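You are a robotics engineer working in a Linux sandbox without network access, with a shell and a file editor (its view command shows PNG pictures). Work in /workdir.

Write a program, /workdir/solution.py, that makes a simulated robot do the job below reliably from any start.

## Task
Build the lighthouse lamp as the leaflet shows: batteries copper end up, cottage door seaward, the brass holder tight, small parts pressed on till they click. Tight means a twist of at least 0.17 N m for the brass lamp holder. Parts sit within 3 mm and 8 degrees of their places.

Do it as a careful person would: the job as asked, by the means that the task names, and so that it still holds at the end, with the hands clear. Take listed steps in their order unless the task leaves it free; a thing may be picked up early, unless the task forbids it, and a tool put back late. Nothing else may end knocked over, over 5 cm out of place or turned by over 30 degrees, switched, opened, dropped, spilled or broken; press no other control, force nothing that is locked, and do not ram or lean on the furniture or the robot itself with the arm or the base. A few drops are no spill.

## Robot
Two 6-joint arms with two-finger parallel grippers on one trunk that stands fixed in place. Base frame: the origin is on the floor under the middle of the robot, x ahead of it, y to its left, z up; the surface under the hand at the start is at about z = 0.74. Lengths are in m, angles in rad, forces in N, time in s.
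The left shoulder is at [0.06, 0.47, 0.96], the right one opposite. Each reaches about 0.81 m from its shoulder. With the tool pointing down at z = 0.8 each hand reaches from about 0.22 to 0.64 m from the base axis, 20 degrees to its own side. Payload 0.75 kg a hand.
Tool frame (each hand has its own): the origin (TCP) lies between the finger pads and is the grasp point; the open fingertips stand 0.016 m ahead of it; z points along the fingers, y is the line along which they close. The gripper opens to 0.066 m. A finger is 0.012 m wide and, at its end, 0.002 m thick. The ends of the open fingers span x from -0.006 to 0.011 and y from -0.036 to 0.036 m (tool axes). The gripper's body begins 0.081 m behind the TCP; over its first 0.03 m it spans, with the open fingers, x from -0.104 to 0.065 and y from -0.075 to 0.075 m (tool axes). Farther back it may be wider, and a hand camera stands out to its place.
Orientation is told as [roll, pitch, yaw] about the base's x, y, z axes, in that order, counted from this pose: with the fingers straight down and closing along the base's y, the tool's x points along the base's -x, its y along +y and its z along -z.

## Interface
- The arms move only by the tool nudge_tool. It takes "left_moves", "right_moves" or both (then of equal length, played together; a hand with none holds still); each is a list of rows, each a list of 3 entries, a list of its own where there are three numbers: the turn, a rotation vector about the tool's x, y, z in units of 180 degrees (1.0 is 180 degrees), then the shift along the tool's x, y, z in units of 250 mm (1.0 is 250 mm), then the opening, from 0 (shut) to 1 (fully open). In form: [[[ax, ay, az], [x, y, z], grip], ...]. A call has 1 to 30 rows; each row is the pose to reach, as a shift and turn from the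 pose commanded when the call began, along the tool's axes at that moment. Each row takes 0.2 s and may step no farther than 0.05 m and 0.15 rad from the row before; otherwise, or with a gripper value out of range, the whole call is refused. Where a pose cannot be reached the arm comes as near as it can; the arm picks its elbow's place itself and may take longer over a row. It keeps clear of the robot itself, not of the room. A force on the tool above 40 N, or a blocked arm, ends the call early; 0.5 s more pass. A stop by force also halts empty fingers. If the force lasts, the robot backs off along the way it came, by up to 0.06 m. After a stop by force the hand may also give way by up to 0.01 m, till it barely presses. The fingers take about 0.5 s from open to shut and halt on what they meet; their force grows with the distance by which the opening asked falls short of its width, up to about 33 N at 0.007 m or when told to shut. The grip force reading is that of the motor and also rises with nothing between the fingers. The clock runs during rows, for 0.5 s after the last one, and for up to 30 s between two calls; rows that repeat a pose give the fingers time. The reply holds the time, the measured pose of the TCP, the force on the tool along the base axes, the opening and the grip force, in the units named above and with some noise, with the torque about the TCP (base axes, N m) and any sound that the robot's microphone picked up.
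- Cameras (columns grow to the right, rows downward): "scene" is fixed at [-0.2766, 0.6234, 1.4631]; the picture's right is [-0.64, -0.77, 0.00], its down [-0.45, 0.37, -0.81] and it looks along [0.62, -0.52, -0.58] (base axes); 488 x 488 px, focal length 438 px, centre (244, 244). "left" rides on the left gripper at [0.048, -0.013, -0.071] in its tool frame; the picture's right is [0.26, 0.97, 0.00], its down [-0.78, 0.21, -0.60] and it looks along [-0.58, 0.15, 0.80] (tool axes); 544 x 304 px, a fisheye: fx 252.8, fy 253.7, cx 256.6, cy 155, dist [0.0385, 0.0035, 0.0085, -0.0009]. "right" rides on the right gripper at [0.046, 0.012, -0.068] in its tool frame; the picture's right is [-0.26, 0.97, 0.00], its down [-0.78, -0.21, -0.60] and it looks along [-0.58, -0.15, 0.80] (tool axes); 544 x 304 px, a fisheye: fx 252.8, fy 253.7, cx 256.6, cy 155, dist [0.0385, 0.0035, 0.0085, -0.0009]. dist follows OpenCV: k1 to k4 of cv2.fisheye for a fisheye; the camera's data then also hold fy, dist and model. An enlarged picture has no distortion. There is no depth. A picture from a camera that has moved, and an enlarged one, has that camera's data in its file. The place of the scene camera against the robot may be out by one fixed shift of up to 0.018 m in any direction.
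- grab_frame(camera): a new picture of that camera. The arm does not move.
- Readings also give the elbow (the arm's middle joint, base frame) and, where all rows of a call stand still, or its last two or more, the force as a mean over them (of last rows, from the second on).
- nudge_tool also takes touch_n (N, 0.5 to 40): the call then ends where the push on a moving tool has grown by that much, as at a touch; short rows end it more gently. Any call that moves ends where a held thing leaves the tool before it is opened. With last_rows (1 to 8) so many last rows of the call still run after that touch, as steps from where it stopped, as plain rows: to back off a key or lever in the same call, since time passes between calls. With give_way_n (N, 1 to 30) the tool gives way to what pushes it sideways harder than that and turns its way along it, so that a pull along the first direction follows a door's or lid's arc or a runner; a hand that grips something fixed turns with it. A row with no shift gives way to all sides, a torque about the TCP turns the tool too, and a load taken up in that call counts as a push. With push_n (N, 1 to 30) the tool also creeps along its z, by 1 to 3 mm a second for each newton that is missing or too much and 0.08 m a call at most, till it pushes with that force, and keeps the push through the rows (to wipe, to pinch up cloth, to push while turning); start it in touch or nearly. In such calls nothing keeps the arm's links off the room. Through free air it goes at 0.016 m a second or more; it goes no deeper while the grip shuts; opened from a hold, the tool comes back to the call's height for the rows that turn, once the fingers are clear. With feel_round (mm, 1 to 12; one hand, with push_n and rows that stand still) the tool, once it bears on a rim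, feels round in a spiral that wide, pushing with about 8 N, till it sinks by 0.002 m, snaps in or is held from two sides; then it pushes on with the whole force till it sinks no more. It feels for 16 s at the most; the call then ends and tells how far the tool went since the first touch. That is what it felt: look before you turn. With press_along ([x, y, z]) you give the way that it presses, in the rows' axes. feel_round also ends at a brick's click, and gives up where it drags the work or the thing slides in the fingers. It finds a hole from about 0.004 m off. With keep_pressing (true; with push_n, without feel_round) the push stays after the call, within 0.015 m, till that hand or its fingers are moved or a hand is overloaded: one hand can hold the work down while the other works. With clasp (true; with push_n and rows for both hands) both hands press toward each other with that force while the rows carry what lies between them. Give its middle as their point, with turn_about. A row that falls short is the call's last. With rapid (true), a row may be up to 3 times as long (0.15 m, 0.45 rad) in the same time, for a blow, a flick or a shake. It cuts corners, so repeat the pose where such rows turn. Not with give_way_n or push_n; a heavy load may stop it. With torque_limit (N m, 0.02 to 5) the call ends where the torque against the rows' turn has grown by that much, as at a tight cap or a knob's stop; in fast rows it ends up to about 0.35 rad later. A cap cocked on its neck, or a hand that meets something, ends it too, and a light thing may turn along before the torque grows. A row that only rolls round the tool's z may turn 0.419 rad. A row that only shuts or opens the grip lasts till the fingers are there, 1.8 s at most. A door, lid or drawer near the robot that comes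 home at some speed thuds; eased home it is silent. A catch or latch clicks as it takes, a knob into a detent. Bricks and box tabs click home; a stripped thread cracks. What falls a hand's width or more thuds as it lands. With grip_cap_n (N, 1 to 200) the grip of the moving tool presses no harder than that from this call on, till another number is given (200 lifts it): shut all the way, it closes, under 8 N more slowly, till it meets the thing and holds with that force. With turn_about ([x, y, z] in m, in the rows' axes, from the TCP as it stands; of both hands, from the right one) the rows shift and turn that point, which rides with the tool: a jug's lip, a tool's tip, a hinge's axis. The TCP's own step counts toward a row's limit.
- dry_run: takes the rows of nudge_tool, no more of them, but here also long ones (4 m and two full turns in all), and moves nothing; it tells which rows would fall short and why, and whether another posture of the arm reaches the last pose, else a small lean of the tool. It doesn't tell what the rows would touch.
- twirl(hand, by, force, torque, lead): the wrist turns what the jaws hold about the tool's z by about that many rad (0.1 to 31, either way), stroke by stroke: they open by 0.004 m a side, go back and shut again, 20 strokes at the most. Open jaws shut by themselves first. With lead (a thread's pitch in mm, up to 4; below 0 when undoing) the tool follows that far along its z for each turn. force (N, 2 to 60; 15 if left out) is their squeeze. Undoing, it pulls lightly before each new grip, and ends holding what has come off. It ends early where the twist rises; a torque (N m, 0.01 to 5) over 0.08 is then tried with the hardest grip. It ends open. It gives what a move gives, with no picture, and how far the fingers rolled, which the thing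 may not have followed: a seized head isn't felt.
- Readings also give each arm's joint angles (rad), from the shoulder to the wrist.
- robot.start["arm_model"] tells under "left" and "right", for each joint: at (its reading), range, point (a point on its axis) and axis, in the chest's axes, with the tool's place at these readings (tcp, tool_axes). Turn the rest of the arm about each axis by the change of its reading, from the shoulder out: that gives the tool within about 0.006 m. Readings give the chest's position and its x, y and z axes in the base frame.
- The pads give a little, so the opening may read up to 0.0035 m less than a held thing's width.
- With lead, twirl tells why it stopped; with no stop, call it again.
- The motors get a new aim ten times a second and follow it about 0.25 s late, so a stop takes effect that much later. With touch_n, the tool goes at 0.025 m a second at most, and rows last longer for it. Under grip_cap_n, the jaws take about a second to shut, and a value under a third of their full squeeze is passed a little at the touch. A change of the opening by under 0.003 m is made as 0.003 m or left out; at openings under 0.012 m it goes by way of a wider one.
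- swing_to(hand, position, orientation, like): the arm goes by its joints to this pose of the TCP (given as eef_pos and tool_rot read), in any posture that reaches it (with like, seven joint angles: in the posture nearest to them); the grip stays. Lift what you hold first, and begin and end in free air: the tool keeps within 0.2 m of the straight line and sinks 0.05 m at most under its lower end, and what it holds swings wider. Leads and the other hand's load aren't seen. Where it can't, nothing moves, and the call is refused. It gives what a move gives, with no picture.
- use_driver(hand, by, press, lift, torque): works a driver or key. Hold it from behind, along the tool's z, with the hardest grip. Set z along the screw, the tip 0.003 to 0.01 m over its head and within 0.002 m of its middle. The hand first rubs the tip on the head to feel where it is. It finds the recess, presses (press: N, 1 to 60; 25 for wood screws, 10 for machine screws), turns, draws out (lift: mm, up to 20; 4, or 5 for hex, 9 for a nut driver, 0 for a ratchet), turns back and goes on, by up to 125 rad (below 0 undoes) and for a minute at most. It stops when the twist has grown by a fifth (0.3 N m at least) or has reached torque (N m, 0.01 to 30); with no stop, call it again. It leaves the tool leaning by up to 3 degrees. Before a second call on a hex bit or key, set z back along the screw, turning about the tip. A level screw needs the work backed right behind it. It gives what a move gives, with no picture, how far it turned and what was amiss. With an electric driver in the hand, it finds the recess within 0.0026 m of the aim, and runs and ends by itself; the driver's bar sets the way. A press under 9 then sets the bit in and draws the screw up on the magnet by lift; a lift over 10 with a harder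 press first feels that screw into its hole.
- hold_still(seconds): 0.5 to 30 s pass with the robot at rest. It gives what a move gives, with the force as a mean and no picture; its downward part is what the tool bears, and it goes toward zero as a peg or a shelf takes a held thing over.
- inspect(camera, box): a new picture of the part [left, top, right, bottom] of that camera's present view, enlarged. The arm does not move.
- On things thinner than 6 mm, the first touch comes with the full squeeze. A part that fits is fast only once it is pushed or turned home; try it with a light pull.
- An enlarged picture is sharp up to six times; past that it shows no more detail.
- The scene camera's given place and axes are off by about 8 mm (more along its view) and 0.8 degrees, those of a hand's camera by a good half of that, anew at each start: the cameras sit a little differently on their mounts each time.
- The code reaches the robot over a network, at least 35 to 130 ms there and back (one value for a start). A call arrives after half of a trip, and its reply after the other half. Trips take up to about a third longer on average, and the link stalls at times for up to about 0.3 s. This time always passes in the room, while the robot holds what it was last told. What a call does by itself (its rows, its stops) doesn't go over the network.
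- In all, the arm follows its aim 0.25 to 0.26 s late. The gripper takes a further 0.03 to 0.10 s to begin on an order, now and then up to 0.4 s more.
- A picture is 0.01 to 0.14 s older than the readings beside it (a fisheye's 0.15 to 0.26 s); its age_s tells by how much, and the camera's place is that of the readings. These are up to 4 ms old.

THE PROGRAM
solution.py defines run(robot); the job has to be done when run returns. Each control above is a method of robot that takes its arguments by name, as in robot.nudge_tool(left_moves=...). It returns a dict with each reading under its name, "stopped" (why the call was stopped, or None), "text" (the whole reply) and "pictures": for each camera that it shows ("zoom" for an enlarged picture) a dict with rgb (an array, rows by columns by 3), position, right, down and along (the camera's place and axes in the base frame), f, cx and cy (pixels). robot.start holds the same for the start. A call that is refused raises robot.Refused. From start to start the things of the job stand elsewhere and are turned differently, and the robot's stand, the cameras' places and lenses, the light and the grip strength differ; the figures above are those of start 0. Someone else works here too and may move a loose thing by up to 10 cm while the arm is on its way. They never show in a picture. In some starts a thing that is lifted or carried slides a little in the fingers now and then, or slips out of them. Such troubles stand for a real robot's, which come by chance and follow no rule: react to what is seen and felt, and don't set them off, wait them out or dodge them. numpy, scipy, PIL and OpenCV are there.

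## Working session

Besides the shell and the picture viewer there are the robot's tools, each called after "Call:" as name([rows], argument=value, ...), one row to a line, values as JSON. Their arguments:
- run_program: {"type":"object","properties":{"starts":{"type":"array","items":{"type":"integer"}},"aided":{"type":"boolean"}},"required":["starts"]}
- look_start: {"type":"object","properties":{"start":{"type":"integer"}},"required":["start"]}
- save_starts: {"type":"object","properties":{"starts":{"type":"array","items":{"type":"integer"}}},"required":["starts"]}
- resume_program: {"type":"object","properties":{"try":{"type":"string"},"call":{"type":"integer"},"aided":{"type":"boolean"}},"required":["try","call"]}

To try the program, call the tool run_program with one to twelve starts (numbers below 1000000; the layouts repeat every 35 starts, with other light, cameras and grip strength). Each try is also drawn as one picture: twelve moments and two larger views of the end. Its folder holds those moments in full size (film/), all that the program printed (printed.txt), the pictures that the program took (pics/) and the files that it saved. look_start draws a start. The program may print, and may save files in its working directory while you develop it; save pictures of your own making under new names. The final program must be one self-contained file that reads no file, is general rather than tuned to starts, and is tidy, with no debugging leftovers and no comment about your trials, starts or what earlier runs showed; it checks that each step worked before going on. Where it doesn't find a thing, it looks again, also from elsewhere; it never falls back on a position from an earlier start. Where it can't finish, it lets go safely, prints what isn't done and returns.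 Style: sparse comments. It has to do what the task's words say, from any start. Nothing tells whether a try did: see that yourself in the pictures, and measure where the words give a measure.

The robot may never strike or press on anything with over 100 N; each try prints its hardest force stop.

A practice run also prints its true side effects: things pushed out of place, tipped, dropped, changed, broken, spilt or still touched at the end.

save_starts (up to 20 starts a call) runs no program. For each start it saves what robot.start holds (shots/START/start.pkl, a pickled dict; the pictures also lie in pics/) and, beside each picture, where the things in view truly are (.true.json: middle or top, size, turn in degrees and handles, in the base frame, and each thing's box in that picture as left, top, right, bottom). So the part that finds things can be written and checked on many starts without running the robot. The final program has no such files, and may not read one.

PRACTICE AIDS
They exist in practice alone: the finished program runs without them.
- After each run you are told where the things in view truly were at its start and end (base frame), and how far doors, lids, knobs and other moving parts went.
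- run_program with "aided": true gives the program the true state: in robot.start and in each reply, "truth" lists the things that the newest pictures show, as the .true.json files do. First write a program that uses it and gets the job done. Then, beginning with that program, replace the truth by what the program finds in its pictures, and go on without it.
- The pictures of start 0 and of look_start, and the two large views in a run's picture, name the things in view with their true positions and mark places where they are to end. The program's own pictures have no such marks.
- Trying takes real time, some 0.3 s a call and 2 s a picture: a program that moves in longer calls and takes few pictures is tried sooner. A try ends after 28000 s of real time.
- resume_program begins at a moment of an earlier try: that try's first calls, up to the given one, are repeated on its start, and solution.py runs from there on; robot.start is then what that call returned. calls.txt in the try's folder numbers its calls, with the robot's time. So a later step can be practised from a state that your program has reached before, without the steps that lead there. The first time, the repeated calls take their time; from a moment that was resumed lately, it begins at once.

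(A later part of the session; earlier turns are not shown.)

```bash
cd /workdir; cat src/j_hands.py
```

```text
# ---------------------------------------------------------------- handling parts

def centred(kind, hold):
    """A hold as it is once the fingers have shut on the part."""
    point = apply(hold, kind.grip)
    R = hold[:3, :3]
    R = (turn_onto(R[:, 1], (0, np.sign(R[1, 1]), 0)) if kind.turns else turn_onto(R[:, 2], R[:, 2] * (1, 0, 1))) @ R
    return pose(point * (1, 0, 1) - R @ kind.grip, R)


class Hands(Room):
    def look_at(self, arm, thing, zoom=1.7):
        view = arm.look(thing.middle, max(zoom * thing.mesh.radius, 0.035))
        view.blockers += [(mesh, T) for mesh, T in self.solids(thing) if norm(T[:3, 3] - thing.middle) < 0.25]
        return view

    def confirm(self, view, thing):
        """Puts a loose thing's pose right from a picture, and gives it as measured."""
        view.weigh_colours()
        found = spot_things(view, [thing.kind])
        found += [Thing(thing.kind, thing.T), Thing(thing.kind, slid(view, thing.mesh, thing.T, 0.012)[0])]
        for other in found:
            fit = Fit(view, thing.mesh, other.T, [0.004, 0.004, 0.0012, 0.01, 0.01, 0.15], (8, 4, 3) if other.quality else (24, 12, 6, 3))
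            share, agreement = judge(view, Thing(thing.kind, fit.T))
            other.T, other.quality = fit.T, fit.score * max(agreement, 0) ** 0.5 * (share > 0.5)
        best = max(found, key=lambda other: other.quality - 0.02 * angle(other.T[:3, 2], thing.T[:3, 2]))
        if best.quality < 0.5:
            self.loose.remove(thing)
            self.refuted.append(thing)
            self.lost = thing.middle
            raise Trouble(f"the {thing.kind.name} is not where it was")
        T = alike(thing.kind, best.T, thing.T)
        thing.T, thing.quality = grounded(thing.mesh, T), best.quality
        return T

    def missing(self):
        return [kind for kind, count in self.wanted().items() if kind.width and sum(thing.kind is kind for thing in self.loose) < count]

    def seek(self, kind):
        """Looks for missing parts round where one was last known to be, then all over the table."""
        lost, self.lost = self.lost, None
        for shift in ((0, 0), (-0.05, 0.09), (-0.05, -0.09)) if lost is not None else ():
            if self.missing():
                view = self.view_of(np.array([*(lost[:2] + shift), TABLE]), 0.27, 1.0)
                view.weigh_colours()
                view.ignore(self.solids())
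                paints = {other.paint for other in self.missing()}
                for thing in choose([spot_things(view, [other for other in KINDS.values() if other.paint in paints])], self.wanted(), []):
                    if thing.kind in self.missing() and thing.quality > 0.6:
                        self.loose.append(thing)
        if self.missing() and (self.sweeps < 2 or lost is not None or not any(thing.kind is kind for thing in self.loose)):
            self.sweeps += 1
            self.take_stock([view for arm in self.arms for view in self.sweep(arm, 0.06 * math.sin(2.4 * self.sweeps))])
        if not any(thing.kind is kind for thing in self.loose):
            raise Trouble(f"the {kind.name} is not to be found")

    def tell_ends(self, thing):
        """Looks for the cottage's door or the chimney's hole."""
        mark, normal, plain, half_turn = MARKS[thing.kind.name]
        view = self.view_of(thing.middle, 0.17, max(1.7 * thing.mesh.radius, 0.03), thing.T[:3, :3] @ normal)
        self.confirm(view, thing)
        eye = unit(view.T[:3, 3] - thing.middle)
        T = max(thing.T, thing.T @ half_turn, key=lambda T: eye @ T[:3, :3] @ normal)
        if eye @ T[:3, :3] @ normal < 0.3:
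            raise Trouble(f"the {thing.kind.name}'s ends are out of sight")
        tones = view.sample(view.tones, view.pixel(apply(T, [mark, plain]))[None])[0, :, 0]
        thing.T, thing.ends_known = T if tones[0] < 0.8 * tones[1] else T @ half_turn, True
        return tones

    def close_in(self, arm, thing, tool, opening, squeeze):
        """Shuts the fingers on a part, as it is seen from close by, and lifts it."""
        kind, was, arm.opening = thing.kind, thing.T, opening
        self.travel(arm, arm.inverse(tool @ BACK_OFF))
        T = self.confirm(self.look_at(arm, thing), thing)
        change = gap(T @ pose(kind.grip), was @ pose(kind.grip))
        if norm(change[:3]) > 0.008 or norm(change[3:]) > 0.2:
            raise Trouble(f"the {kind.name} has moved")
        tool = T @ inv(was) @ tool
        arm.line(tool @ pose([0, 0, -0.014]), 0.012)
        arm.line(tool, 0.005)
        arm.settle(tool)
        arm.fingers(squeeze)
        if arm.empty or squeeze and arm.width > kind.width + 0.003:
            arm.fingers(opening)
            arm.line(tool @ BACK_OFF)
            raise Trouble(f"the {kind.name} was missed")
        arm.held, arm.hold, thing.lay = thing, inv(arm.tool) @ T, thing.T
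        self.loose.remove(thing)
        arm.line(shifted(tool, UP * rise_over(self.heights(), kind, thing.T)), 0.008)

    def pick(self, arm, thing, tool):
        self.close_in(arm, thing, tool, gape(thing.kind), thing.kind.width - 0.012)
        arm.hold = centred(thing.kind, arm.hold)
        self.check_hold(arm)

    def haul(self, thing):
        """Moves a part as it lies to a roomy spot, by whatever grip reaches it; tells whether there was one."""
        grip = rough_grip(self.arms, self.heights(), thing)
        if grip:
            arm, tool, opening = grip
            self.close_in(arm, thing, tool, opening, 0)
            self.unload(arm)
            thing.hauled = True
            self.confirm(self.look_at(arm, thing, 2.5), thing)
        return bool(grip)

    def unload(self, arm):
        """Puts the held part down as it lay, away from there and from the lamp."""
        thing, heights = arm.held, self.heights()
        was = apply(thing.lay, thing.mesh.middle)
        lay = shifted(thing.lay, -was * (1, 1, 0)) if was[2] < TABLE + thing.mesh.radius else thing.kind.resting(UP * 0, thing.kind.tilts[0], 0)
        spots = np.array(self.free_spots(thing.kind))
        turned = shifted(spin(np.radians(np.arange(0, 360, 15))) @ lay, spots[:, None] * (1, 1, 0))
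        crowded = sum(40 * np.maximum(reach - np.linalg.norm((spots - point)[:, :2], axis=1), 0) for point, reach in ((was, 0.15), (self.base[:3, 3], 0.28)))
        for lift in (0.0005, 0.004, 0.008):
            tools = shifted(turned, UP * lift) @ inv(arm.hold)
            costs = stance_costs(arm, heights, tools, min(arm.width + 0.014, OPEN)) + crowded[:, None]
            if np.isfinite(costs.min()):
                break
        else:
            raise Trouble(f"there is no room for the {thing.kind.name}")
        best = np.unravel_index(costs.argmin(), costs.shape)
        self.travel(arm, arm.inverse(shifted(tools[best], UP * 0.025)))
        self.set_down(arm, tools[best], turned[best])
        arm.line(shifted(tools[best] @ BACK_OFF, UP * 0.01))

    def check_hold(self, arm):
        """Measures how the part sits in the fingers."""
        thing, kind = arm.held, arm.held.kind
        if arm.empty:
            raise Trouble(f"the {kind.name} has slipped out")
        thing.T = arm.tool @ centred(kind, arm.hold)
        view, axes = self.look_at(arm, thing, 1.4), arm.tool[:3, :3]

        def fit_from(T):
            return Fit(view, thing.mesh, T, [0.002, 0.0005, 0.002, 0.015, 0.04, 0.015], (14, 7, 4, 3), axes=axes)

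        still = Fit(view, thing.mesh, thing.T, [0.0005, 0.0003, 0.0005, 0.01, 0.01, 0.01], (4, 3), axes=axes)
        fit = max(still, fit_from(thing.T), key=lambda other: other.score + 0.02 * (other is still))
        if fit.score < 0.72:
            view.weigh_colours()
            grip = thing.T @ pose(kind.grip)
            starts = [slid(view, thing.mesh, moved(grip, np.r_[0, 0, 0, pitch * axes[:, 1]]) @ pose(-kind.grip), 0.012, axes.T[::2])
                      for pitch in np.linspace(-0.6, 0.6, 13)]
            starts = [T for T, _ in sorted(starts, key=lambda start: -start[1])[:4]]
            starts += [shifted(thing.T, UP * up) for up in (-0.003, 0.003, 0.006)]
            fit = max([fit, *map(fit_from, starts)], key=lambda other: other.score + 0.06 * (other is fit))
        if fit.score > 0.45:
            thing.T, arm.hold = fit.T, inv(view.tool) @ fit.T
        return view, fit

    def tool_for(self, arm, T, near):
        return alike(arm.held.kind, T, near @ arm.hold) @ inv(arm.hold)

    def bring(self, arm, T):
        """Carries the held part to where it is clear above this pose; gives the tool's pose for setting it down."""
        kind = arm.held.kind
        rise = rise_over(self.heights(), kind, T)
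        for lift in (0, 0.0015, 0.003):
            stop = Stop([arm], self.heights(), kind, shifted(T, UP * lift), arm.hold[None], slack(kind), rise, False)
            if np.isfinite(stop.costs[0, 0]):
                break
        else:
            raise Trouble(f"the {kind.name} cannot be set down as it is held")
        self.travel(arm, arm.inverse(shifted(stop.tools[0, 0], UP * rise)))
        self.check_hold(arm)
        return self.tool_for(arm, T, stop.tools[0, 0]), rise

    def let_go(self, arm):
        thing, arm.held = arm.held, None
        thing.T = arm.tool @ arm.hold
        arm.fingers(slack(thing.kind) if arm.opening else arm.width + 0.014)
        return thing

    def set_down(self, arm, tool, settled):
        arm.line(shifted(tool, UP * 0.005), 0.006)
        arm.line(shifted(tool, -UP * 0.001), 0.002, learn=False)
        thing = self.let_go(arm)
        thing.T = settled
        self.loose.append(thing)
        arm.line(shifted(tool, UP * 0.025), 0.008)

    def free_hands(self):
        """Gets both hands empty and into free air."""
        for arm in self.arms:
            arm.sync()
            if arm.held and arm.empty:
                self.lost, arm.held = arm.tool[:3, 3], None
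            if arm.held:
                arm.line(shifted(arm.tool, UP * rise_over(self.heights(), arm.held.kind, arm.tool @ arm.hold)), 0.008)
                self.unload(arm)
            elif self.heights().round_hand(arm, arm.joints, finger_points(arm.width)) < 0.008:
                arm.fingers(max(arm.opening, arm.width + 0.008))
                arm.line(shifted(arm.tool, UP * 0.03), 0.008, learn=False)

    def free_spots(self, kind):
        """Some roomy places on the table, spread over the arms' reach."""
        taken = (self.heights().map > TABLE + 0.002) | ~self.bare
        space = cv2.distanceTransform((~taken).astype(np.uint8), cv2.DIST_L2, 5) * GRID
        spots = []
        for wish in ((0.28, 0), (0.36, -0.1), (0.36, 0.1), (0.36, 0.3), (0.36, -0.3), (0.42, 0.47), (0.42, -0.47)):
            merit = np.minimum(space, 0.075) - 0.3 * np.linalg.norm(FLOOR_PLAN[..., :2] - wish, axis=2) - (space < kind.size[0] + 0.02)
            spot = FLOOR_PLAN.reshape(-1, 3)[merit.argmax()]
            if all(norm(spot - other) > 0.03 for other in spots):
                spots.append(spot)
        return spots
```

```bash
cd /workdir; cat src/a_geo.py src/b_mesh.py src/c_parts.py
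```

```text
"""Builds the lighthouse lamp of the leaflet with two soft arms, guided by their hand cameras."""
import functools
import itertools
import math
import re

import cv2
import numpy as np
from scipy.optimize import least_squares
from scipy.spatial.transform import Rotation
from scipy.stats import theilslopes

TABLE = 0.74
UP = np.array([0.0, 0.0, 1.0])
DOWN_TOOL = np.diag([-1.0, 1.0, -1.0])
MM = 0.001


class Trouble(Exception):
    """A step that did not work out and may be tried again."""


# ---------------------------------------------------------------- geometry

def norm(v):
    return float(np.linalg.norm(v))


def unit(v):
    return np.asarray(v, float) / max(norm(v), 1e-12)


def wrap(a):
    return (a + math.pi) % (2 * math.pi) - math.pi


def rot(v):
    return cv2.Rodrigues(np.asarray(v, float))[0]


def rotvec(R):
    return Rotation.from_matrix(R).as_rotvec()


def rot_about(axis, a):
    R, i, j = np.zeros(np.shape(a) + (3, 3)), (axis + 1) % 3, (axis + 2) % 3
    R[..., axis, axis] = 1
    R[..., i, i] = R[..., j, j] = np.cos(a)
    R[..., j, i], R[..., i, j] = np.sin(a), -np.sin(a)
    return R


def rot_y(a):
    return rot_about(1, a)


def rot_z(a):
    return rot_about(2, a)


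def angle(a, b):
    return math.acos(np.clip(unit(a) @ unit(b), -1, 1))


def turn_onto(a, b):
    """The shortest turn that takes direction a to direction b."""
    return rot(unit(np.cross(a, b)) * angle(a, b))


def pose(p=(0, 0, 0), R=np.eye(3)):
    T = np.zeros(np.broadcast_shapes(np.shape(p)[:-1], np.shape(R)[:-2]) + (4, 4))
    T[..., :3, 3], T[..., :3, :3], T[..., 3, 3] = p, R, 1
    return T


def spin(a):
    return pose(R=rot_z(a))


def inv(T):
    R = np.swapaxes(T[..., :3, :3], -1, -2)
    return pose(-(R @ T[..., :3, 3:])[..., 0], R)


def apply(T, P):
    return np.asarray(P, float) @ T[:3, :3].T + T[:3, 3]


def shifted(T, d):
    return pose(T[..., :3, 3] + d, T[..., :3, :3])


def moved(T, step):
    """T shifted by step[:3] and turned about its own origin by step[3:]."""
    return pose(T[:3, 3] + step[:3], rot(step[3:]) @ rot(rotvec(T[:3, :3])))


def gap(A, B):
    """The step that takes pose B to pose A."""
    return np.concatenate([A[:3, 3] - B[:3, 3], rotvec(A[:3, :3] @ B[:3, :3].T)])


def between(A, B, count):
    return np.array([moved(B, gap(A, B) * k / count) for k in reversed(range(count))])


def yaw_of(T):
    return math.atan2(T[1, 0], T[0, 0])


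# ---------------------------------------------------------------- meshes

class Mesh:
    """Closed shells made of rings of points, and lines painted on them."""

    def __init__(self):
        self.V, self.F, self.paint = np.zeros((0, 3)), np.zeros((0, 3), int), np.zeros(0, str)
        self.lines, self.rough = np.zeros((0, 3, 3)), 0.00015

    def loft(self, rings, paints):
        """Rings run anticlockwise seen from +z and follow the outside upward."""
        n, first = len(rings[0]), len(self.V)
        paints = [paints] * len(rings) if isinstance(paints, str) else paints
        self.V = np.vstack([self.V, *rings])
        i, j = np.arange(n), (np.arange(n) + 1) % n
        for k in range(len(rings) - 1):
            a, b = first + k * n, first + (k + 1) * n
            self.F = np.vstack([self.F, np.c_[a + i, a + j, b + j], np.c_[a + i, b + j, b + i]])
            self.paint = np.r_[self.paint, np.full(2 * n, paints[k])]
        return self

    def lathe(self, profile, paints, at=(0, 0), n=32):
        """The profile is r, z, r, z, ... in mm."""
        t = np.arange(n) * 2 * math.pi / n
        return self.loft([np.c_[at[0] + r * np.cos(t), at[1] + r * np.sin(t), np.full(n, z)] * MM
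                          for r, z in np.reshape(profile, (-1, 2))], paints)

    def block(self, profile, paints, at=(0, 0)):
        """The profile is half length, half width, z, ... in mm."""
        return self.loft([np.array([[at[0] + a * i, at[1] + b * j, z] for i, j in ((1, -1), (1, 1), (-1, 1), (-1, -1))]) * MM
                          for a, b, z in np.reshape(profile, (-1, 3))], paints)

    def line(self, points, normal=UP):
        P = np.asarray(points, float) * MM
        self.lines = np.vstack([self.lines, np.stack([P[:-1], P[1:], np.broadcast_to(normal, P[1:].shape)], 1)])
        return self

    def done(self, crease=0.6):
        self.V, index = np.unique(np.round(self.V, 6) + 0.0, axis=0, return_inverse=True)
        F = index.ravel()[self.F]
        N = np.cross(self.V[F[:, 1]] - self.V[F[:, 0]], self.V[F[:, 2]] - self.V[F[:, 0]])
        keep = np.linalg.norm(N, axis=1) > 1e-12
        self.F, self.paint = F[keep], self.paint[keep]
        self.N = N[keep] / np.linalg.norm(N[keep], axis=1)[:, None]
        owner = {(int(f[k]), int(f[(k + 1) % 3])): i for i, f in enumerate(self.F) for k in range(3)}
        E = np.array([(a, b, i, owner[b, a]) for (a, b), i in owner.items() if a < b and (b, a) in owner])
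        bend = np.sum(self.N[E[:, 2]] * self.N[E[:, 3]], axis=1)
        painted = self.paint[E[:, 2]] != self.paint[E[:, 3]]
        keep = (bend < 0.99999) | painted
        self.E, self.sharp = E[keep], ((bend < math.cos(crease)) | painted)[keep]
        return self.measured()

    @staticmethod
    def joined(solids):
        mesh = Mesh()
        mesh.E, mesh.N, mesh.sharp = np.zeros((0, 4), int), np.zeros((0, 3)), np.zeros(0, bool)
        for part, T in solids:
            mesh.E = np.vstack([mesh.E, part.E + np.repeat([len(mesh.V), len(mesh.F)], 2)])
            mesh.F, mesh.V = np.vstack([mesh.F, part.F + len(mesh.V)]), np.vstack([mesh.V, apply(T, part.V)])
            mesh.N, mesh.sharp, mesh.paint = np.vstack([mesh.N, part.N @ T[:3, :3].T]), np.r_[mesh.sharp, part.sharp], np.r_[mesh.paint, part.paint]
            mesh.lines = np.vstack([mesh.lines, part.lines @ T[:3, :3].T + np.outer((1, 1, 0), T[:3, 3])])
        return mesh.measured()

    def measured(self):
        self.middle = (self.V.min(0) + self.V.max(0)) / 2
        self.radius = np.linalg.norm(self.V - self.middle, axis=1).max()
        return self

    def facing(self, eye):
        return np.sum(self.N * (eye - self.V[self.F[:, 0]]), axis=1) > 0

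    def edges(self, eye):
        """Ends of the edges that show from the eye, with 1 for outlines and paint and less for creases."""
        front = self.facing(eye)
        a, b = front[self.E[:, 2]], front[self.E[:, 3]]
        keep = (a != b) | (a & self.sharp)
        E = self.E[keep]
        weight = np.where((a != b)[keep] | (self.paint[E[:, 2]] != self.paint[E[:, 3]]), 1.0, 0.4)
        L = self.lines[np.sum(self.lines[:, 2] * (eye - self.lines[:, 0]), axis=1) > 0]
        return (np.vstack([self.V[E[:, 0]], L[:, 0]]), np.vstack([self.V[E[:, 1]], L[:, 1]]),
                np.concatenate([weight, np.ones(len(L))]))

    def cast(self, eye, rays):
        """For each ray the multiple of it at which it first meets the mesh, and that face."""
        depth, face = np.full(len(rays), np.inf), np.zeros(len(rays), int)
        to = self.middle - eye
        near = np.flatnonzero(np.linalg.norm(np.cross(rays, to), axis=1) < self.radius * np.linalg.norm(rays, axis=1))
        front = np.flatnonzero(self.facing(eye))
        if len(near) and len(front):
            a, b, c = (self.V[self.F[front, k]] - eye for k in range(3))
            D = rays[near]
            i, j = np.nonzero((D @ np.cross(a, b).T <= 0) & (D @ np.cross(b, c).T <= 0) & (D @ np.cross(c, a).T <= 0))
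            N = self.N[front[j]]
            t = np.sum(N * a[j], axis=1) / np.minimum(np.sum(N * D[i], axis=1), -1e-12)
            order = np.argsort(-t)
            depth[near[i[order]]], face[near[i[order]]] = t[order], front[j[order]]
        return depth, face


# ---------------------------------------------------------------- the kit

def finger_mesh(width):
    mesh = Mesh()
    for side in (1, -1):
        rings = []
        for x0, x1, y0, y1, z in ((-24, 25, 6, 29, -47), (-15.8, 16.8, 4, 20.35, -25), (-1.05, 8.9, -0.07, 1.58, 16.1)):
            a, b = sorted(side * (width / MM / 2 + y) for y in (y0, y1))
            rings.append(np.array([[x1, a, z], [x1, b, z], [x0, b, z], [x0, a, z]]) * MM)
        mesh.loft([np.tile(rings[0].mean(0), (4, 1)), *rings, np.tile(rings[-1].mean(0), (4, 1))], "black")
    return mesh.done()


def circle(x, y, r, z):
    t = np.linspace(0, 2 * math.pi, 25)
    return np.c_[x + r * np.cos(t), y + r * np.sin(t), np.full(25, z)]


ROD, CELLS, BUOY_PEG, BOAT_PEG = (18, 56), (24.15, -46), (-46, 12), (-43, -50)


def base_mesh():
    mesh = Mesh().block([0, 0, 2.5, 65.4, 102.5, 2.5, 67.4, 104.5, 4.5, 67.4, 104.5, 18.9, 67.3, 104.4, 19.4,
                         66.5, 103.6, 21.1, 64.4, 101.5, 22, 0, 0, 22], ["sand"] * 4 + ["land"] * 3)
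    mesh.lathe([0, 21.9, 34.6, 21.9, 34.6, 27, 24.1, 27, 24.1, 31.8, 0, 31.8], "stone", ROD)
    mesh.lathe([0, 31.7, 2.8, 31.7, 2.8, 159.4, 1.8, 160.4, 0, 160.4], "brass", ROD, 16)
    mesh.block([0, 0, 21.9, 20.45, 34.4, 21.9, 20.45, 34.4, 38, 0, 0, 38], "black", CELLS)
    for k in (-22, 0, 22):
        mesh.line(circle(CELLS[0], CELLS[1] + k, 7.57, 38))
    for peg in (BUOY_PEG, BOAT_PEG):
        mesh.lathe([0, 21.9, 2.65, 21.9, 2.65, 28.8, 0, 28.8], "brass", peg, 12)
    y = np.linspace(-101, 101, 61)
    mesh.line(np.c_[-21.5 - 2.05 * np.sin(y * math.pi / 35), y, np.full(61, 22)])
    mesh.line(np.c_[-28.55 - 1.64 * np.cos(y * math.pi / 26.25 - 0.32), y, np.full(61, 22)])
    return mesh.done(0.9)


def ring_mesh(r, paint):
    return Mesh().lathe([8, 6, r - 4.2, 6, r - 4.2, 0, r, 0, r - 2, 22, r - 6.5, 22, r - 6.5, 26, r - 8.5, 28, 8, 28, 8, 6], paint).done()


def cottage_mesh():
    return Mesh().block([34.7, 20.7, 0, 39, 25, 0, 39, 25, 58.6, 34.7, 20.7, 58.6, 34.7, 20.7, 0], ["white"] * 3 + ["any"]).done()


def roof_mesh():
    mesh = Mesh().block([0, 0, 0, 34, 20, 0, 34, 20, 7.3, 43, 27.9, 7.3, 43, 27.9, 15.3, 43, 8, 29.4, 0, 0, 29.4], "slate")
    return mesh.lathe([0, 29.3, 2.85, 29.3, 2.85, 37, 0, 37], "brass", n=12).done(0.5)


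def dome_mesh():
    mesh = Mesh().lathe([0, 0, 15.5, 0, 17.3, 2, 17.3, 7, 25.1, 7, 25.1, 16, 17, 25, 6.8, 30, 0, 30], "red")
    return mesh.lathe([0, 29.9, 3, 29.9, 3, 37.2, 2.2, 38, 0, 38], "brass", n=12).done()


def holder_mesh():
    mesh = lathe([3, 0, 9, 0, 9, 9, 11.8, 9, 11.8, 22, 5.6, 22, 4.4, 20.8, 4.4, 13, 3, 13, 3, 0], "brass")
    mesh.rough = 0.0004
    return mesh


def boat_mesh():
    half = np.array([[30.5, 1], [17, 9], [0, 11.4], [-17, 9], [-30.5, 1]])
    plans = [np.c_[np.vstack([half, -half]) * k, np.full(10, z)] * MM for k, z in ((0, 0), (0.79, 0), (1, 14.2), (0, 14.2))]
    return Mesh().loft(plans, "blue").block([0, 0, 14.1, 8.7, 6.8, 14.1, 8.7, 6.8, 20.8, 0, 0, 20.8], "white").done()


def rack_mesh():
    mesh = Mesh().block([0, 0, 0, 89, 24.5, 0, 89, 24.5, 14.5, 0, 0, 14.5], "any")
    for x, r in ((-65, 7.5), (-21.5, 7.5), (22, 7.5), (65, 4.7)):
        mesh.lathe([r, 14.5, r, 14.6, 0, 14.6], "hole", (x, 0), 16)
    return mesh.done()


def lathe(profile, paints):
    return Mesh().lathe(profile, paints, n=24).done()


def leaflet_mesh():
    z = np.arange(0, 265, 11)
    rings = [np.array([[0.58 * h + x, y, h] for x, y in ((12, -213), (12, 213), (-3, 213), (-3, -213))]) * MM for h in z]
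    return Mesh().loft([rings[0] * (1, 0, 1), *rings, rings[-1] * (1, 0, 1)], "any").done()


class Kind:
    """A sort of part: its shape, the paint it is spotted by, the height and width of its grip in mm,
    and the tilts at which it rests on the table. turns counts the turns about its axis that look alike, 0 for any.
    lugs are further points at which it can be taken just to move it."""

    def __init__(self, name, mesh, paint, grip=(0, 0), tilts=(0,), turns=0, count=1, lugs=()):
        self.name, self.mesh, self.paint, self.turns, self.count = name, mesh, paint, turns, count
        self.tilts, self.size = np.radians(tilts), mesh.V.max(0)
        self.grip, self.width = UP * grip[0] * MM, grip[1] * MM
        self.lugs = np.array([self.grip, mesh.middle, *(np.array(lug) * MM for lug in lugs)])

    def resting(self, xy, tilt, yaw):
        R = rot_z(yaw) @ rot_y(tilt)
        return pose([*(xy[:2] - (R @ self.mesh.middle)[:2]), TABLE - (self.mesh.V @ R[2]).min()], R)

    def yaws(self, tilt):
        """The turns about the vertical that look different."""
        return np.arange(0, 2 * math.pi / (1 if tilt else self.turns), math.pi / 12) if tilt or self.turns else [0.0]


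BASE, LEAFLET = base_mesh(), leaflet_mesh()
KINDS = {kind.name: kind for kind in [
    Kind("battery", lathe([0, 0, 7, 0, 7, 33, 7, 48.3, 2.4, 48.3, 2.4, 50, 0, 50], ["navy"] * 2 + ["copper"] * 2 + ["any"] * 2),
         "navy", (33, 14), (0, 90), count=3),
    Kind("buoy", lathe([0, 9, 3.4, 9, 3.4, 1.25, 4.65, 0, 10, 0, 10, 11, 4, 26, 3, 30, 0, 30], "yellow"), "brass", (7, 20), (0, 90, 110)),
    Kind("boat", boat_mesh(), "navy", (13, 22), turns=2, lugs=[(0, 0, 21)]),
    Kind("cottage", cottage_mesh(), "white", (45, 50), turns=2, lugs=[(37, 0, 54), (-37, 0, 54)]),
    Kind("roof", roof_mesh(), "slate", (13, 56), turns=2, lugs=[(0, 0, 36)]),
    Kind("chimney", lathe([0, 9, 3.4, 9, 3.4, 1.2, 4.7, 0, 7.5, 0, 7.5, 18, 6.5, 20, 0, 20], "copper"), "copper", (11, 15), (0, 90)),
    *(Kind(f"ring {2 * r + 1}", ring_mesh(r, paint), paint, (13, 2 * r - 1))
      for r, paint in zip(range(29, 20, -2), itertools.cycle(("white", "red")))),
    Kind("gallery", lathe([4, 0, 21.3, 0, 28.1, 7, 28.1, 19, 23.5, 19, 21.7, 17, 21.7, 12, 4, 12, 4, 0], "black"), "black", (14, 56)),
    Kind("holder", holder_mesh(), "brass", (16, 24)),
    Kind("bulb", lathe([0, 0, 3, 0, 4, 1, 4, 8, 8, 8, 8, 17.8, 8, 23.7, 5.3, 28.5, 2.3, 29.8, 0, 29.8], ["any"] * 3 + ["white"] * 2 + ["cream"] * 4),
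         "white", (17, 16), (90,)),
    Kind("glass", lathe([17.8, 0, 21.1, 0, 21.1, 4, 21.1, 50, 21.1, 54, 17.8, 54, 17.8, 50, 17.8, 4, 17.8, 0],
                        ["black", "black", "glass", "black", "black", "black", "glass", "black"]), "black", (42, 42)),
    Kind("dome", dome_mesh(), "red", (13, 50)),
    Kind("finial", lathe([0, 9, 3.4, 9, 3.4, 1.2, 4.7, 0, 7, 0, 7, 10.8, 5.5, 15.1, 0.9, 20.5, 0, 20.5], "brass"), "brass", (8, 14), (0, 90)),
    Kind("rack", rack_mesh(), "hole", turns=1)]}


# What tells the two ends of a part apart: the mark's middle and normal, a plain spot beside it, and the half turn that hides it.
MARKS = {"cottage": ((0, -0.025, 0.016), (0, -1, 0), (0.016, -0.025, 0.012), spin(math.pi)),
         "chimney": ((0, 0, 0), (0, 0, -1), (0, 0.0058, 0), pose([0, 0, 0.02], rot_y(math.pi)))}


class Thing:
    def __init__(self, kind, T, quality=0.0):
        self.kind, self.mesh, self.T, self.quality = kind, kind.mesh, T, quality
        self.ends_known, self.hauled, self.eye, self.lay = kind.name not in MARKS, False, None, T

    @property
    def middle(self):
        return apply(self.T, self.mesh.middle)

    @property
    def tilt(self):
        return angle(self.T[:3, 2], UP)


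class Seat:
    """A part's place on the base, in mm, and the kind that carries it there. entry is the length of its close fit.
    A fit without a lead-in is started at a slant: above 0 for a plug, below 0 for a sleeve.
    For a part that clicks, crown is the opening at which the fingertips bear on its top, and the height of that."""

    def __init__(self, name, xy, z, entry, on=None, yaw=0.0, slant=0.0, crown=None):
        self.kind, self.T = KINDS[name], pose(np.array([*xy, z]) * MM, rot_z(yaw))
        self.entry, self.on, self.slant, self.crown = entry * MM, on, slant, crown


SEATS = [
    *(Seat("battery", (CELLS[0], CELLS[1] + k), 22, 16, slant=0.14) for k in (22, 0, -22)),
    Seat("buoy", BUOY_PEG, 22, 7, crown=(9, 24.7)),
    Seat("boat", BOAT_PEG, 22, 7, yaw=math.pi / 2, crown=(5, 20.8)),
    Seat("cottage", CELLS, 22, 16, yaw=-math.pi / 2, slant=-0.06),
    Seat("roof", CELLS, 73.3, 7.3, "cottage", yaw=-math.pi / 2, slant=0.06),
    Seat("chimney", CELLS, 102.7, 7.6, "roof", crown=(5, 20)),
    *(Seat(f"ring {59 - 4 * k}", ROD, 28 + 22 * k, 6, f"ring {63 - 4 * k}") for k in range(5)),
    Seat("gallery", ROD, 138, 22.4),
    Seat("holder", ROD, 154, 6.4),
    Seat("bulb", ROD, 168, 8, "holder", crown=(10, 28.6)),
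    Seat("glass", ROD, 150, 7, "gallery"),
    Seat("dome", ROD, 197, 7, "glass"),
    Seat("finial", ROD, 227, 8, "dome", crown=(6, 18))]
```

```bash
cd /workdir; cat src/d_view.py src/e_arm.py
```

```text
# ---------------------------------------------------------------- pictures

# Against the table's colour: redness, blueness and log brightness, then their spreads.
PAINTS = {
    "white": (-0.10, 0.28, 0.30, 0.035, 0.07, 0.28), "cream": (-0.07, -0.06, 0.35, 0.035, 0.12, 0.15),
    "slate": (-0.19, 0.50, -0.13, 0.035, 0.07, 0.17), "black": (-0.12, 0.45, -1.00, 0.08, 0.22, 0.22),
    "glass": (-0.04, -0.10, -0.45, 0.04, 0.14, 0.30), "hole": (0.00, 0.00, -0.90, 0.06, 0.16, 0.20),
    "red": (0.85, 0.14, -0.50, 0.16, 0.16, 0.22), "copper": (0.31, -0.32, -0.40, 0.09, 0.17, 0.22),
    "brass": (0.00, -0.55, -0.40, 0.07, 0.22, 0.27), "yellow": (0.02, -0.75, -0.15, 0.05, 0.20, 0.20),
    "navy": (-0.22, 1.00, -0.55, 0.11, 0.18, 0.17), "blue": (-0.42, 1.00, -0.30, 0.09, 0.16, 0.20),
    "land": (-0.30, -0.10, -0.12, 0.035, 0.07, 0.17), "sea": (-0.38, 0.66, 0.12, 0.035, 0.06, 0.15)}


def likeness(colours, mean, spread):
    distance = sum(np.square((colour - m) / s) for colour, m, s in zip(colours, mean, spread))
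    return -3 * np.log(1 + distance / 4) - np.log(spread[0] * spread[1] * spread[2], dtype=np.float32)


class View:
    """An undistorted picture with the camera's pose T, and the things that may hide others."""

    def __init__(self, picture, T=None):
        self.rgb, self.f = picture["rgb"], picture["f"]
        self.c = np.array([picture["cx"], picture["cy"]]) - 0.5
        self.T, self.blockers = camera_pose(picture) if T is None else T, []

    def tones(self):
        smooth = cv2.GaussianBlur(self.rgb.astype(np.float32), (0, 0), 0.8)
        return cv2.transform(smooth, np.float32([[0.33, 0.34, 0.33], [1, -1, 0], [0.5, 0.5, -1]]))

    def shed(self):
        """Drops the large layers, which can be worked out again."""
        for layer in ("tones", "evidence"):
            vars(self).pop(layer, None)

    def weigh_colours(self):
        """For each paint, how much likelier it is than the table at each pixel; nothing where the fingers are."""
        r, g, b = (c / float(wood) for c, wood in zip(cv2.split(cv2.GaussianBlur(self.rgb.astype(np.float32), (0, 0), 0.8)), self.arm.wood))
        level = (r + g + b) / 3 + 0.25
        w = np.log(level / 1.25)
        colours, shade = ((r - g) / level + 0.085 * w, (b - g) / level - 0.27 * w, w), np.clip(-w, 0, 0.7)
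        table = likeness(colours, (0.008, -0.01, 0), (0.02 + 0.03 * shade, 0.05 + 0.12 * shade, 0.22))
        self.evidence = {name: np.clip(likeness(colours, v[:3], v[3:]) - table, -4, 14) for name, v in PAINTS.items()}
        beaten = np.maximum(functools.reduce(np.maximum, self.evidence.values()) - 5, 0)
        for name, evidence in self.evidence.items():
            self.evidence[name] = np.clip((evidence - beaten) / 3, -1, 1)
        self.evidence["any"], self.free = np.zeros_like(w), np.ones(w.shape, np.uint8)
        self.bare = (np.abs(colours[0]) < 0.075) & (np.abs(colours[1]) < 0.17) & (np.abs(w) < 0.45)
        self.white = self.evidence["white"] > 0.3
        self.ignore(self.blockers)

    def ignore(self, things, margin=2):
        self.free &= 1 - cv2.dilate(self.mask(things), np.ones((2 * margin + 1,) * 2))
        for evidence in vars(self).get("evidence", {}).values():
            evidence *= self.free

    def mask(self, things):
        image = np.zeros(self.rgb.shape[:2], np.uint8)
        for mesh, T in things:
            corners = np.clip(self.pixel(apply(T, mesh.V)), -9000, 9000).round().astype(np.int32)
            for face in corners[mesh.F[mesh.facing(apply(inv(T), self.T[:3, 3]))]]:
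                cv2.fillConvexPoly(image, face, 1)
        return image

    def render(self, mesh, T, across=20):
        """A grid of pixels on the mesh, their paints, and the area that each stands for."""
        u = self.pixel(apply(T, mesh.V))
        low, size = u.min(0), np.ptp(u, axis=0)
        step = max(1.0, math.sqrt(size.prod()) / across)
        grid = low + step * (np.mgrid[:size[0] / step, :size[1] / step].reshape(2, -1).T + 0.5)
        depth, face = mesh.cast(apply(inv(T), self.T[:3, 3]), self.ray(grid) @ T[:3, :3])
        return grid[depth < 9], mesh.paint[face[depth < 9]], step * step

    def support(self, u, paint):
        """The evidence for these paints at these pixels, which may be stacked along a first axis."""
        u, out = np.reshape(u, (-1, len(paint), 2)).astype(np.float32), 0
        for name in np.unique(paint):
            out += cv2.remap(self.evidence[name], u[:, paint == name], None, cv2.INTER_NEAREST).sum(1)
        return out

    def pixel(self, P):
        v = apply(inv(self.T), P)
        return self.c + self.f * v[..., :2] / np.maximum(v[..., 2:], 1e-3)

    def ray(self, u):
        d = (np.asarray(u, float) - self.c) / self.f
        return np.concatenate([d, np.ones(d.shape[:-1] + (1,))], -1) @ self.T[:3, :3].T

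    def on_level(self, u, z):
        d = self.ray(u)
        return self.T[:3, 3] + d * (z - self.T[2, 3]) / np.minimum(d[..., 2:], -1e-3)

    def inside(self, u, margin=3):
        return np.all((u > margin) & (u < np.array(self.rgb.shape[1::-1]) - 1 - margin), axis=-1)

    def hidden(self, P, things, slack=0.0008):
        eye, out = self.T[:3, 3], np.zeros(len(P), bool)
        for mesh, T in things:
            rays = (P - eye) @ T[:3, :3]
            out |= mesh.cast(apply(inv(T), eye), rays)[0] < 1 - slack / np.linalg.norm(rays, axis=1)
        return out

    def outline(self, mesh, T, count=400):
        """Points, directions and weights along the mesh's visible edges, in its own frame."""
        A, B, weight = mesh.edges(apply(inv(T), self.T[:3, 3]))
        length = np.minimum(np.linalg.norm(self.pixel(apply(T, A)) - self.pixel(apply(T, B)), axis=1), 1500)
        ends = np.cumsum(length)
        at = np.arange(1, ends[-1], max(2.5, ends[-1] / (2.5 * count)))
        k = np.searchsorted(ends, at)
        P = B[k] + (A[k] - B[k]) * ((ends[k] - at) / length[k])[:, None]
        keep = np.flatnonzero(self.inside(self.pixel(apply(T, P))))
        keep = keep[~self.hidden(apply(T, P[keep]), [(mesh, T)] + self.blockers)]
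        return P[keep], (B - A)[k[keep]], weight[k[keep]]

    def sample(self, image, u):
        u = u.astype(np.float32)
        return cv2.remap(image, u[..., 0], u[..., 1], cv2.INTER_LINEAR, borderMode=cv2.BORDER_REPLICATE)

    def find_edges(self, u, n, reach):
        """Offsets and strengths of the four clearest edges along each normal."""
        s = np.arange(-int(reach) - 3, int(reach) + 4)
        along = n[:, ::-1] * (1, -1)
        line = sum(self.sample(self.tones, (u + k * along)[:, None] + s[None, :, None] * n[:, None]) for k in (-1.5, 0, 1.5))
        g = np.linalg.norm(line[:, 2:] - line[:, :-2], axis=2) / 3
        a, b, c = g[:, :-2], g[:, 1:-1], g[:, 2:]
        height = np.where((b > a) & (b >= c), b, 0) / (line[:, 2:-2, 0] / 3 + 25)
        offset = s[2:-2] + 0.5 * (a - c) / np.minimum(a - 2 * b + c, -1e-6)
        best = np.argsort(-height, axis=1)[:, :4]
        return np.take_along_axis(offset, best, 1), np.take_along_axis(height, best, 1)

    def edge_rows(self, mesh, T, reach, count=400):
        """Linear equations for a step of T from the edges found near the outline."""
        P, D, weight = self.outline(mesh, T, count)
        if len(P) < 8:
            return np.zeros((0, 6)), np.zeros((0, 4)), np.zeros((0, 4)), np.zeros(0)
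        W = apply(T, P)
        u = self.pixel(W)
        t = self.pixel(apply(T, P + D * 1e-3)) - u
        n = t[:, ::-1] * (1, -1) / np.maximum(np.linalg.norm(t, axis=1), 1e-12)[:, None]
        offset, height = self.find_edges(u, n, reach)
        v = apply(inv(self.T), W)
        g = (np.c_[n, -np.sum(n * v[:, :2], axis=1) / v[:, 2]] * (self.f / v[:, 2:])) @ self.T[:3, :3].T
        return np.c_[g, np.cross(W - T[:3, 3], g)], offset, height, weight


def camera_pose(picture):
    u, _, v = np.linalg.svd(np.array([picture["right"], picture["down"], picture["along"]], float).T)
    return pose(picture["position"], u @ v)


class Fit:
    """A pose fitted to a picture's edges; score is the share of the outline that lies on an edge."""

    def __init__(self, view, mesh, T, spread, reaches=(12, 6, 3), start=None, axes=None, count=400):
        B = np.kron(np.eye(2), np.eye(3) if axes is None else axes)
        prior = B @ np.diag(1 / np.square(spread)) @ B.T
        self.T, self.score, self.count, self.info = T if start is None else start, 0.0, 0, np.zeros((6, 6))
        fine = max(0.7, 0.5 * mesh.rough * view.f / norm(apply(T, mesh.middle) - view.T[:3, 3]))
        for reach in np.maximum(reaches, 3 * fine):
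            J, offset, height, weight = view.edge_rows(mesh, self.T, reach, count)
            if not len(J):
                self.score = 0.0
                return
            trust = np.clip(height / 0.04 - 0.4, 0, 1) * np.sqrt(height / np.maximum(height.max(1), 1e-6)[:, None])
            step, off = np.zeros(6), gap(self.T, T)
            for sigma in np.maximum(reach * np.array([0.6, 0.45, 0.33, 0.25, 0.2, 0.2]), fine):
                like = trust * np.exp(-0.5 * ((offset - (J @ step)[:, None]) / sigma) ** 2)
                total = like.sum(1)
                aim = (like * offset).sum(1) / np.maximum(total, 1e-9)
                w = weight * total / (total + 0.15) / (sigma ** 2 * max(1.0, len(J) / 150))
                self.info = (J.T * w) @ J
                step = np.linalg.solve(self.info + prior, (J.T * w) @ aim - prior @ off)
            self.T = moved(self.T, step)
            hit = ((np.abs(offset - (J @ step)[:, None]) < 2.2 * fine) & (trust > 0.3)).any(1)
            self.score, self.count = float(hit @ weight / weight.sum()), int(hit.sum())


# ---------------------------------------------------------------- arms

OPEN = 0.066
LOW = np.array([-2.4, -1.72, 0.42, -2.1, 0.2, -2.9])
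HIGH = np.array([2.4, 1.24, 2.95, 2.1, 2.1, 2.9])
SAG = np.array([0, 2.75, 2.35, 5, 5, 0]) * 1e-3
PLAY = np.array([2.2, 3.6, 2.9, 2.2, 2.8, 2.5]) * 1e-3
DEAD_BAND = np.array([1.2, 2.0, 3.0, 2.5, 2.5, 2.5]) * 1e-3
STIFFNESS = np.array([150.0, 300, 320, 45, 100, 9])


def read_pose(reply, hand):
    return pose(reply[hand + "_eef_pos"], Rotation.from_euler("xyz", reply[hand + "_tool_rot"]).as_matrix() @ DOWN_TOOL)


class Arm:
    """One arm. Poses are true ones: the motors' readings with the joints' offsets put right."""

    def __init__(self, robot, hand, sounds):
        self.robot, self.hand, self.side = robot, hand, 1 if hand == "left" else -1
        self.shoulder = np.array([0.06, 0.47 * self.side, 0.96])
        self.offsets, self.bias, self.way = np.zeros(6), np.zeros(6), np.zeros(6)
        self.reply, self.opening, self.sounds = robot.start, OPEN, sounds
        self.held = self.hold = self.wood = None
        self.command, self.synced = read_pose(robot.start, hand), False
        self.told_mount = inv(self.command) @ camera_pose(robot.start["pictures"][hand])
        self.lens, self.mount = robot.start["pictures"][hand], self.told_mount

    def links(self, q):
        upper = rot_z(q[..., 0]) @ rot_y(q[..., 1])
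        fore = upper @ rot_y(q[..., 2])
        R = fore @ rot_z(q[..., 3]) @ rot_y(q[..., 4]) @ rot_z(q[..., 5])
        elbow = self.shoulder + upper @ (0.06, 0, 0.3)
        wrist = elbow + 0.3 * fore[..., 2]
        return elbow, wrist, pose(wrist + 0.1997 * R[..., 2], R)

    def forward(self, q):
        return self.links(q)[2]

    def inverse(self, T):
        """Joint angles for tool poses; a pose out of reach gives a stretched elbow."""
        w = T[..., :3, 3] - 0.1997 * T[..., :3, 2] - self.shoulder
        a, b, kink = math.hypot(0.06, 0.3), 0.3, math.atan2(0.06, 0.3)
        d = np.linalg.norm(w, axis=-1)
        q0 = np.arctan2(w[..., 1], w[..., 0])
        q1 = np.arccos(w[..., 2] / d) - np.arccos(np.clip((a * a + d * d - b * b) / (2 * a * d), -1, 1)) - kink
        q2 = math.pi - np.arccos(np.clip((a * a + b * b - d * d) / (2 * a * b), -1, 1)) + kink
        M = rot_y(-q1 - q2) @ rot_z(-q0) @ T[..., :3, :3]
        return np.stack([q0, q1, q2, np.arctan2(M[..., 1, 2], M[..., 0, 2]), np.arccos(np.clip(M[..., 2, 2], -1, 1)),
                         np.arctan2(M[..., 2, 1], -M[..., 2, 0])], -1)

    def room(self, q):
        """How far the joints are from their nearest limit."""
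        return np.minimum(q - self.offsets - LOW, HIGH - q + self.offsets).min(-1)

    def off_body(self, q, points):
        """How far points of the hand keep from the robot's stand, as the robot itself reckons it."""
        T = self.forward(q - self.offsets)
        if T[..., 0, 3].min(initial=1) > 0.38:
            return 1.0
        x, y, z = np.moveaxis(T[..., :3, :3] @ points.T + T[..., :3, 3:], -2, 0)
        column = np.maximum(np.hypot(x - self.shoulder[0], y - self.shoulder[1]) - 0.118, z - 1.03)
        return np.minimum(np.maximum(x - 0.191, z - 0.84), column).min(-1)

    def tucked(self, q):
        """The arm drawn in and up, facing the same way."""
        return np.array([q[0], -0.35, 1.95, *q[3:]])

    def jacobian(self, q):
        return np.array([gap(self.forward(q + 1e-5 * e), self.forward(q)) for e in np.eye(6)]).T / 1e-5

    @property
    def joints(self):
        return self.inverse(read_pose(self.reply, self.hand)) + self.offsets

    @property
    def tool(self):
        return self.forward(self.joints)

    @property
    def width(self):
        return self.reply[self.hand + "_gripper_width"]

    @property
    def empty(self):
        return self.width < (self.opening + 0.006 if self.opening else 0.0008)

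    def lead(self, q, way):
        """How far the command has to be ahead of joints that move this way, for weight and friction."""
        elbow, wrist, T = self.links(q)
        forearm = unit(wrist - elbow)
        across = np.array([-math.sin(q[0]), math.cos(q[0]), 0])
        hand = np.cross(0.71 * T[:3, 2], -UP)
        lower = hand + np.cross(12.4 * (wrist - elbow), -UP)
        whole = lower + np.cross(21.2 * (elbow - self.shoulder), -UP)
        weight = np.array([0, whole @ across, lower @ across, hand @ forearm, hand @ unit(np.cross(forearm, T[:3, 2])), 0])
        return way * (PLAY + 0.48 * SAG * np.abs(weight)) - SAG * weight

    def call(self, name, **options):
        try:
            reply = getattr(self.robot, name)(**options)
        except self.robot.Refused as refusal:
            raise Trouble(f"the {self.hand} arm refused a move: {refusal}") from None
        self.sounds.extend(re.findall("[a-z]+", " ".join(re.findall("heard:(.*)", reply["text"]))))
        if name != "inspect":
            self.reply = reply
        return reply

    def send(self, commands, **options):
        """Plays commanded poses, with rows put in where they are too far apart."""
        rows = []
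        for A, B in zip([self.command, *commands], commands):
            step = gap(B, A)
            rows += list(between(A, B, max(1, math.ceil(norm(step[:3]) / 0.048), math.ceil(norm(step[3:]) / 0.145))))
        for k in range(0, len(rows), 30):
            steps = [inv(self.command) @ T for T in rows[k:k + 30]]
            moves = [[(rotvec(T[:3, :3]) / math.pi).tolist(), (T[:3, 3] / 0.25).tolist(), self.opening / OPEN] for T in steps]
            self.call("nudge_tool", **{self.hand + "_moves": moves}, **options)
            self.command = rows[k:k + 30][-1]
            if self.reply["stopped"] or "out of reach" in self.reply["text"]:
                self.lose_command()
                return False
        return True

    def lose_command(self):
        self.synced = False
        self.command = self.forward(self.joints - self.offsets + self.lead(self.joints, 0))

    def sync(self):
        """Makes the commanded pose known again; for free air only."""
        if not self.synced:
            self.command = self.forward(self.joints - self.offsets + self.lead(self.joints, 0))
            turn = Rotation.from_matrix(self.command[:3, :3] @ DOWN_TOOL).as_euler("xyz")
            self.call("swing_to", hand=self.hand, position=self.command[:3, 3].tolist(), orientation=turn.tolist(),
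                      like=list(self.reply[self.hand + "_joint angles"]))
            self.synced, self.bias = not self.reply["stopped"], np.zeros(6)

    def give(self, q, force):
        """How far the joints yield to a force downward."""
        return -force * self.jacobian(q)[2] / STIFFNESS

    def follow(self, path, learn=True, force=0.0):
        """Runs through joint angles, one row each, with the command leading by what the joints will trail."""
        last, push = self.joints, self.give(path[-1], force)
        commands, far = [], np.abs(path[-1] - last).max() > 0.3
        for q in path + push:
            self.way = np.where(np.abs(q - last) > DEAD_BAND, np.sign(q - last), self.way)
            commands.append(self.forward(q - self.offsets + self.lead(q, self.way) + self.bias * (not far)))
            last = np.where((q - last) * self.way > 0, q, last)
        if not self.send(commands + commands[-1:] * 3) or norm(gap(self.tool, self.forward(path[-1]))[:3]) > 0.03:
            self.lose_command()
            raise Trouble(f"the {self.hand} arm was held up")
        if learn and not force:
            self.bias = self.bias * (not far) + (0.6 if far else 0.35) * np.clip(path[-1] - self.joints, -0.012, 0.012)

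    def line(self, T, step=0.02, learn=True, force=0.0):
        """Moves straight to T, by so much a row."""
        change = gap(T, self.tool)
        count = max(1, math.ceil(norm(change[:3]) / step), math.ceil(norm(change[3:]) / 0.13))
        path = self.inverse(between(self.tool, T, count))
        if self.room(path).min() < -0.14 or np.abs(np.diff(path, axis=0, prepend=[self.joints])).max() > 0.7:
            raise Trouble(f"the {self.hand} arm cannot reach")
        self.follow(path, learn, force)

    def settle(self, T, tries=3):
        for _ in range(tries):
            if norm((self.tool - T)[:3, 3] * (1, 1, 0.6)) < 0.001:
                break
            self.line(T)

    def sink(self, T, radius):
        """Goes down to T with a light push, while the wrist takes the tool round in small circles."""
        t = np.linspace(0, 1, 19)[1:]
        path = self.inverse(shifted(T, np.outer(np.maximum(1 - 2.5 * t, 0), UP) * (self.tool[2, 3] - T[2, 3])))
        circles = np.c_[np.cos(16 * t), np.sin(16 * t), 0 * t] * radius * np.minimum(4 * np.minimum(t, 1 - t), 1)[:, None]
        path[:, 3:] += circles @ np.linalg.inv(self.jacobian(path[-1])[[0, 1, 5], 3:]).T
        self.follow(path, force=1.5)

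    def press(self, T, force):
        """Leans on what the tool touches at T."""
        q = self.inverse(T)
        push = self.give(q, force)
        self.way = np.clip(push / PLAY, -1, 1)
        command = self.forward(q - self.offsets + self.lead(q, self.way) + push)
        return self.send([*between(self.command, command, 3), command, command])

    def swing(self, start, goal):
        """The joint angles on the way from start to goal, about a row apart."""
        ends = self.forward(np.linspace(start, goal, 9))
        shift = np.linalg.norm(np.diff(ends[:, :3, 3], axis=0), axis=1).max()
        turn = np.linalg.norm(np.diff(ends[:, :3, :3], axis=0), axis=(1, 2)).max() / math.sqrt(2)
        return np.linspace(start, goal, math.ceil(8 * max(shift / 0.042, turn / 0.13) + 1e-6) + 1)[1:]

    def fingers(self, opening, **options):
        self.opening = min(max(opening, 0.0), OPEN)
        self.send([self.command] * 2, **options)

    def look(self, target=None, radius=1.0):
        """An enlarged picture round a point, or a wide one, with the camera's true pose."""
        centre, half = np.array([256.0, 140.0]), 140.0
        if target is not None:
            v = apply(inv(self.tool @ self.mount), target)
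            off = angle(v, UP)
            centre = np.array([self.lens["cx"], self.lens["cy"]]) + self.lens["f"] * off * (1 + 0.04 * off * off) * unit(v[:2])
            half = np.clip(self.lens["f"] * radius / norm(v), 42, 140)
        centre = np.clip(centre, 10, (534, 294))
        box = np.clip([*(centre - half), *(centre + half)], 0, (544, 304, 544, 304))
        picture = self.call("inspect", camera=self.hand, box=box.tolist())["pictures"]["zoom"]
        view = View(picture)
        view.arm, view.width, view.read = self, self.width, self.inverse(view.T @ inv(self.told_mount))
        return self.aim(view)

    def aim(self, view):
        view.tool = self.forward(view.read + self.offsets)
        view.T, view.blockers = view.tool @ self.mount, [(finger_mesh(view.width), view.tool)]
        return view
```

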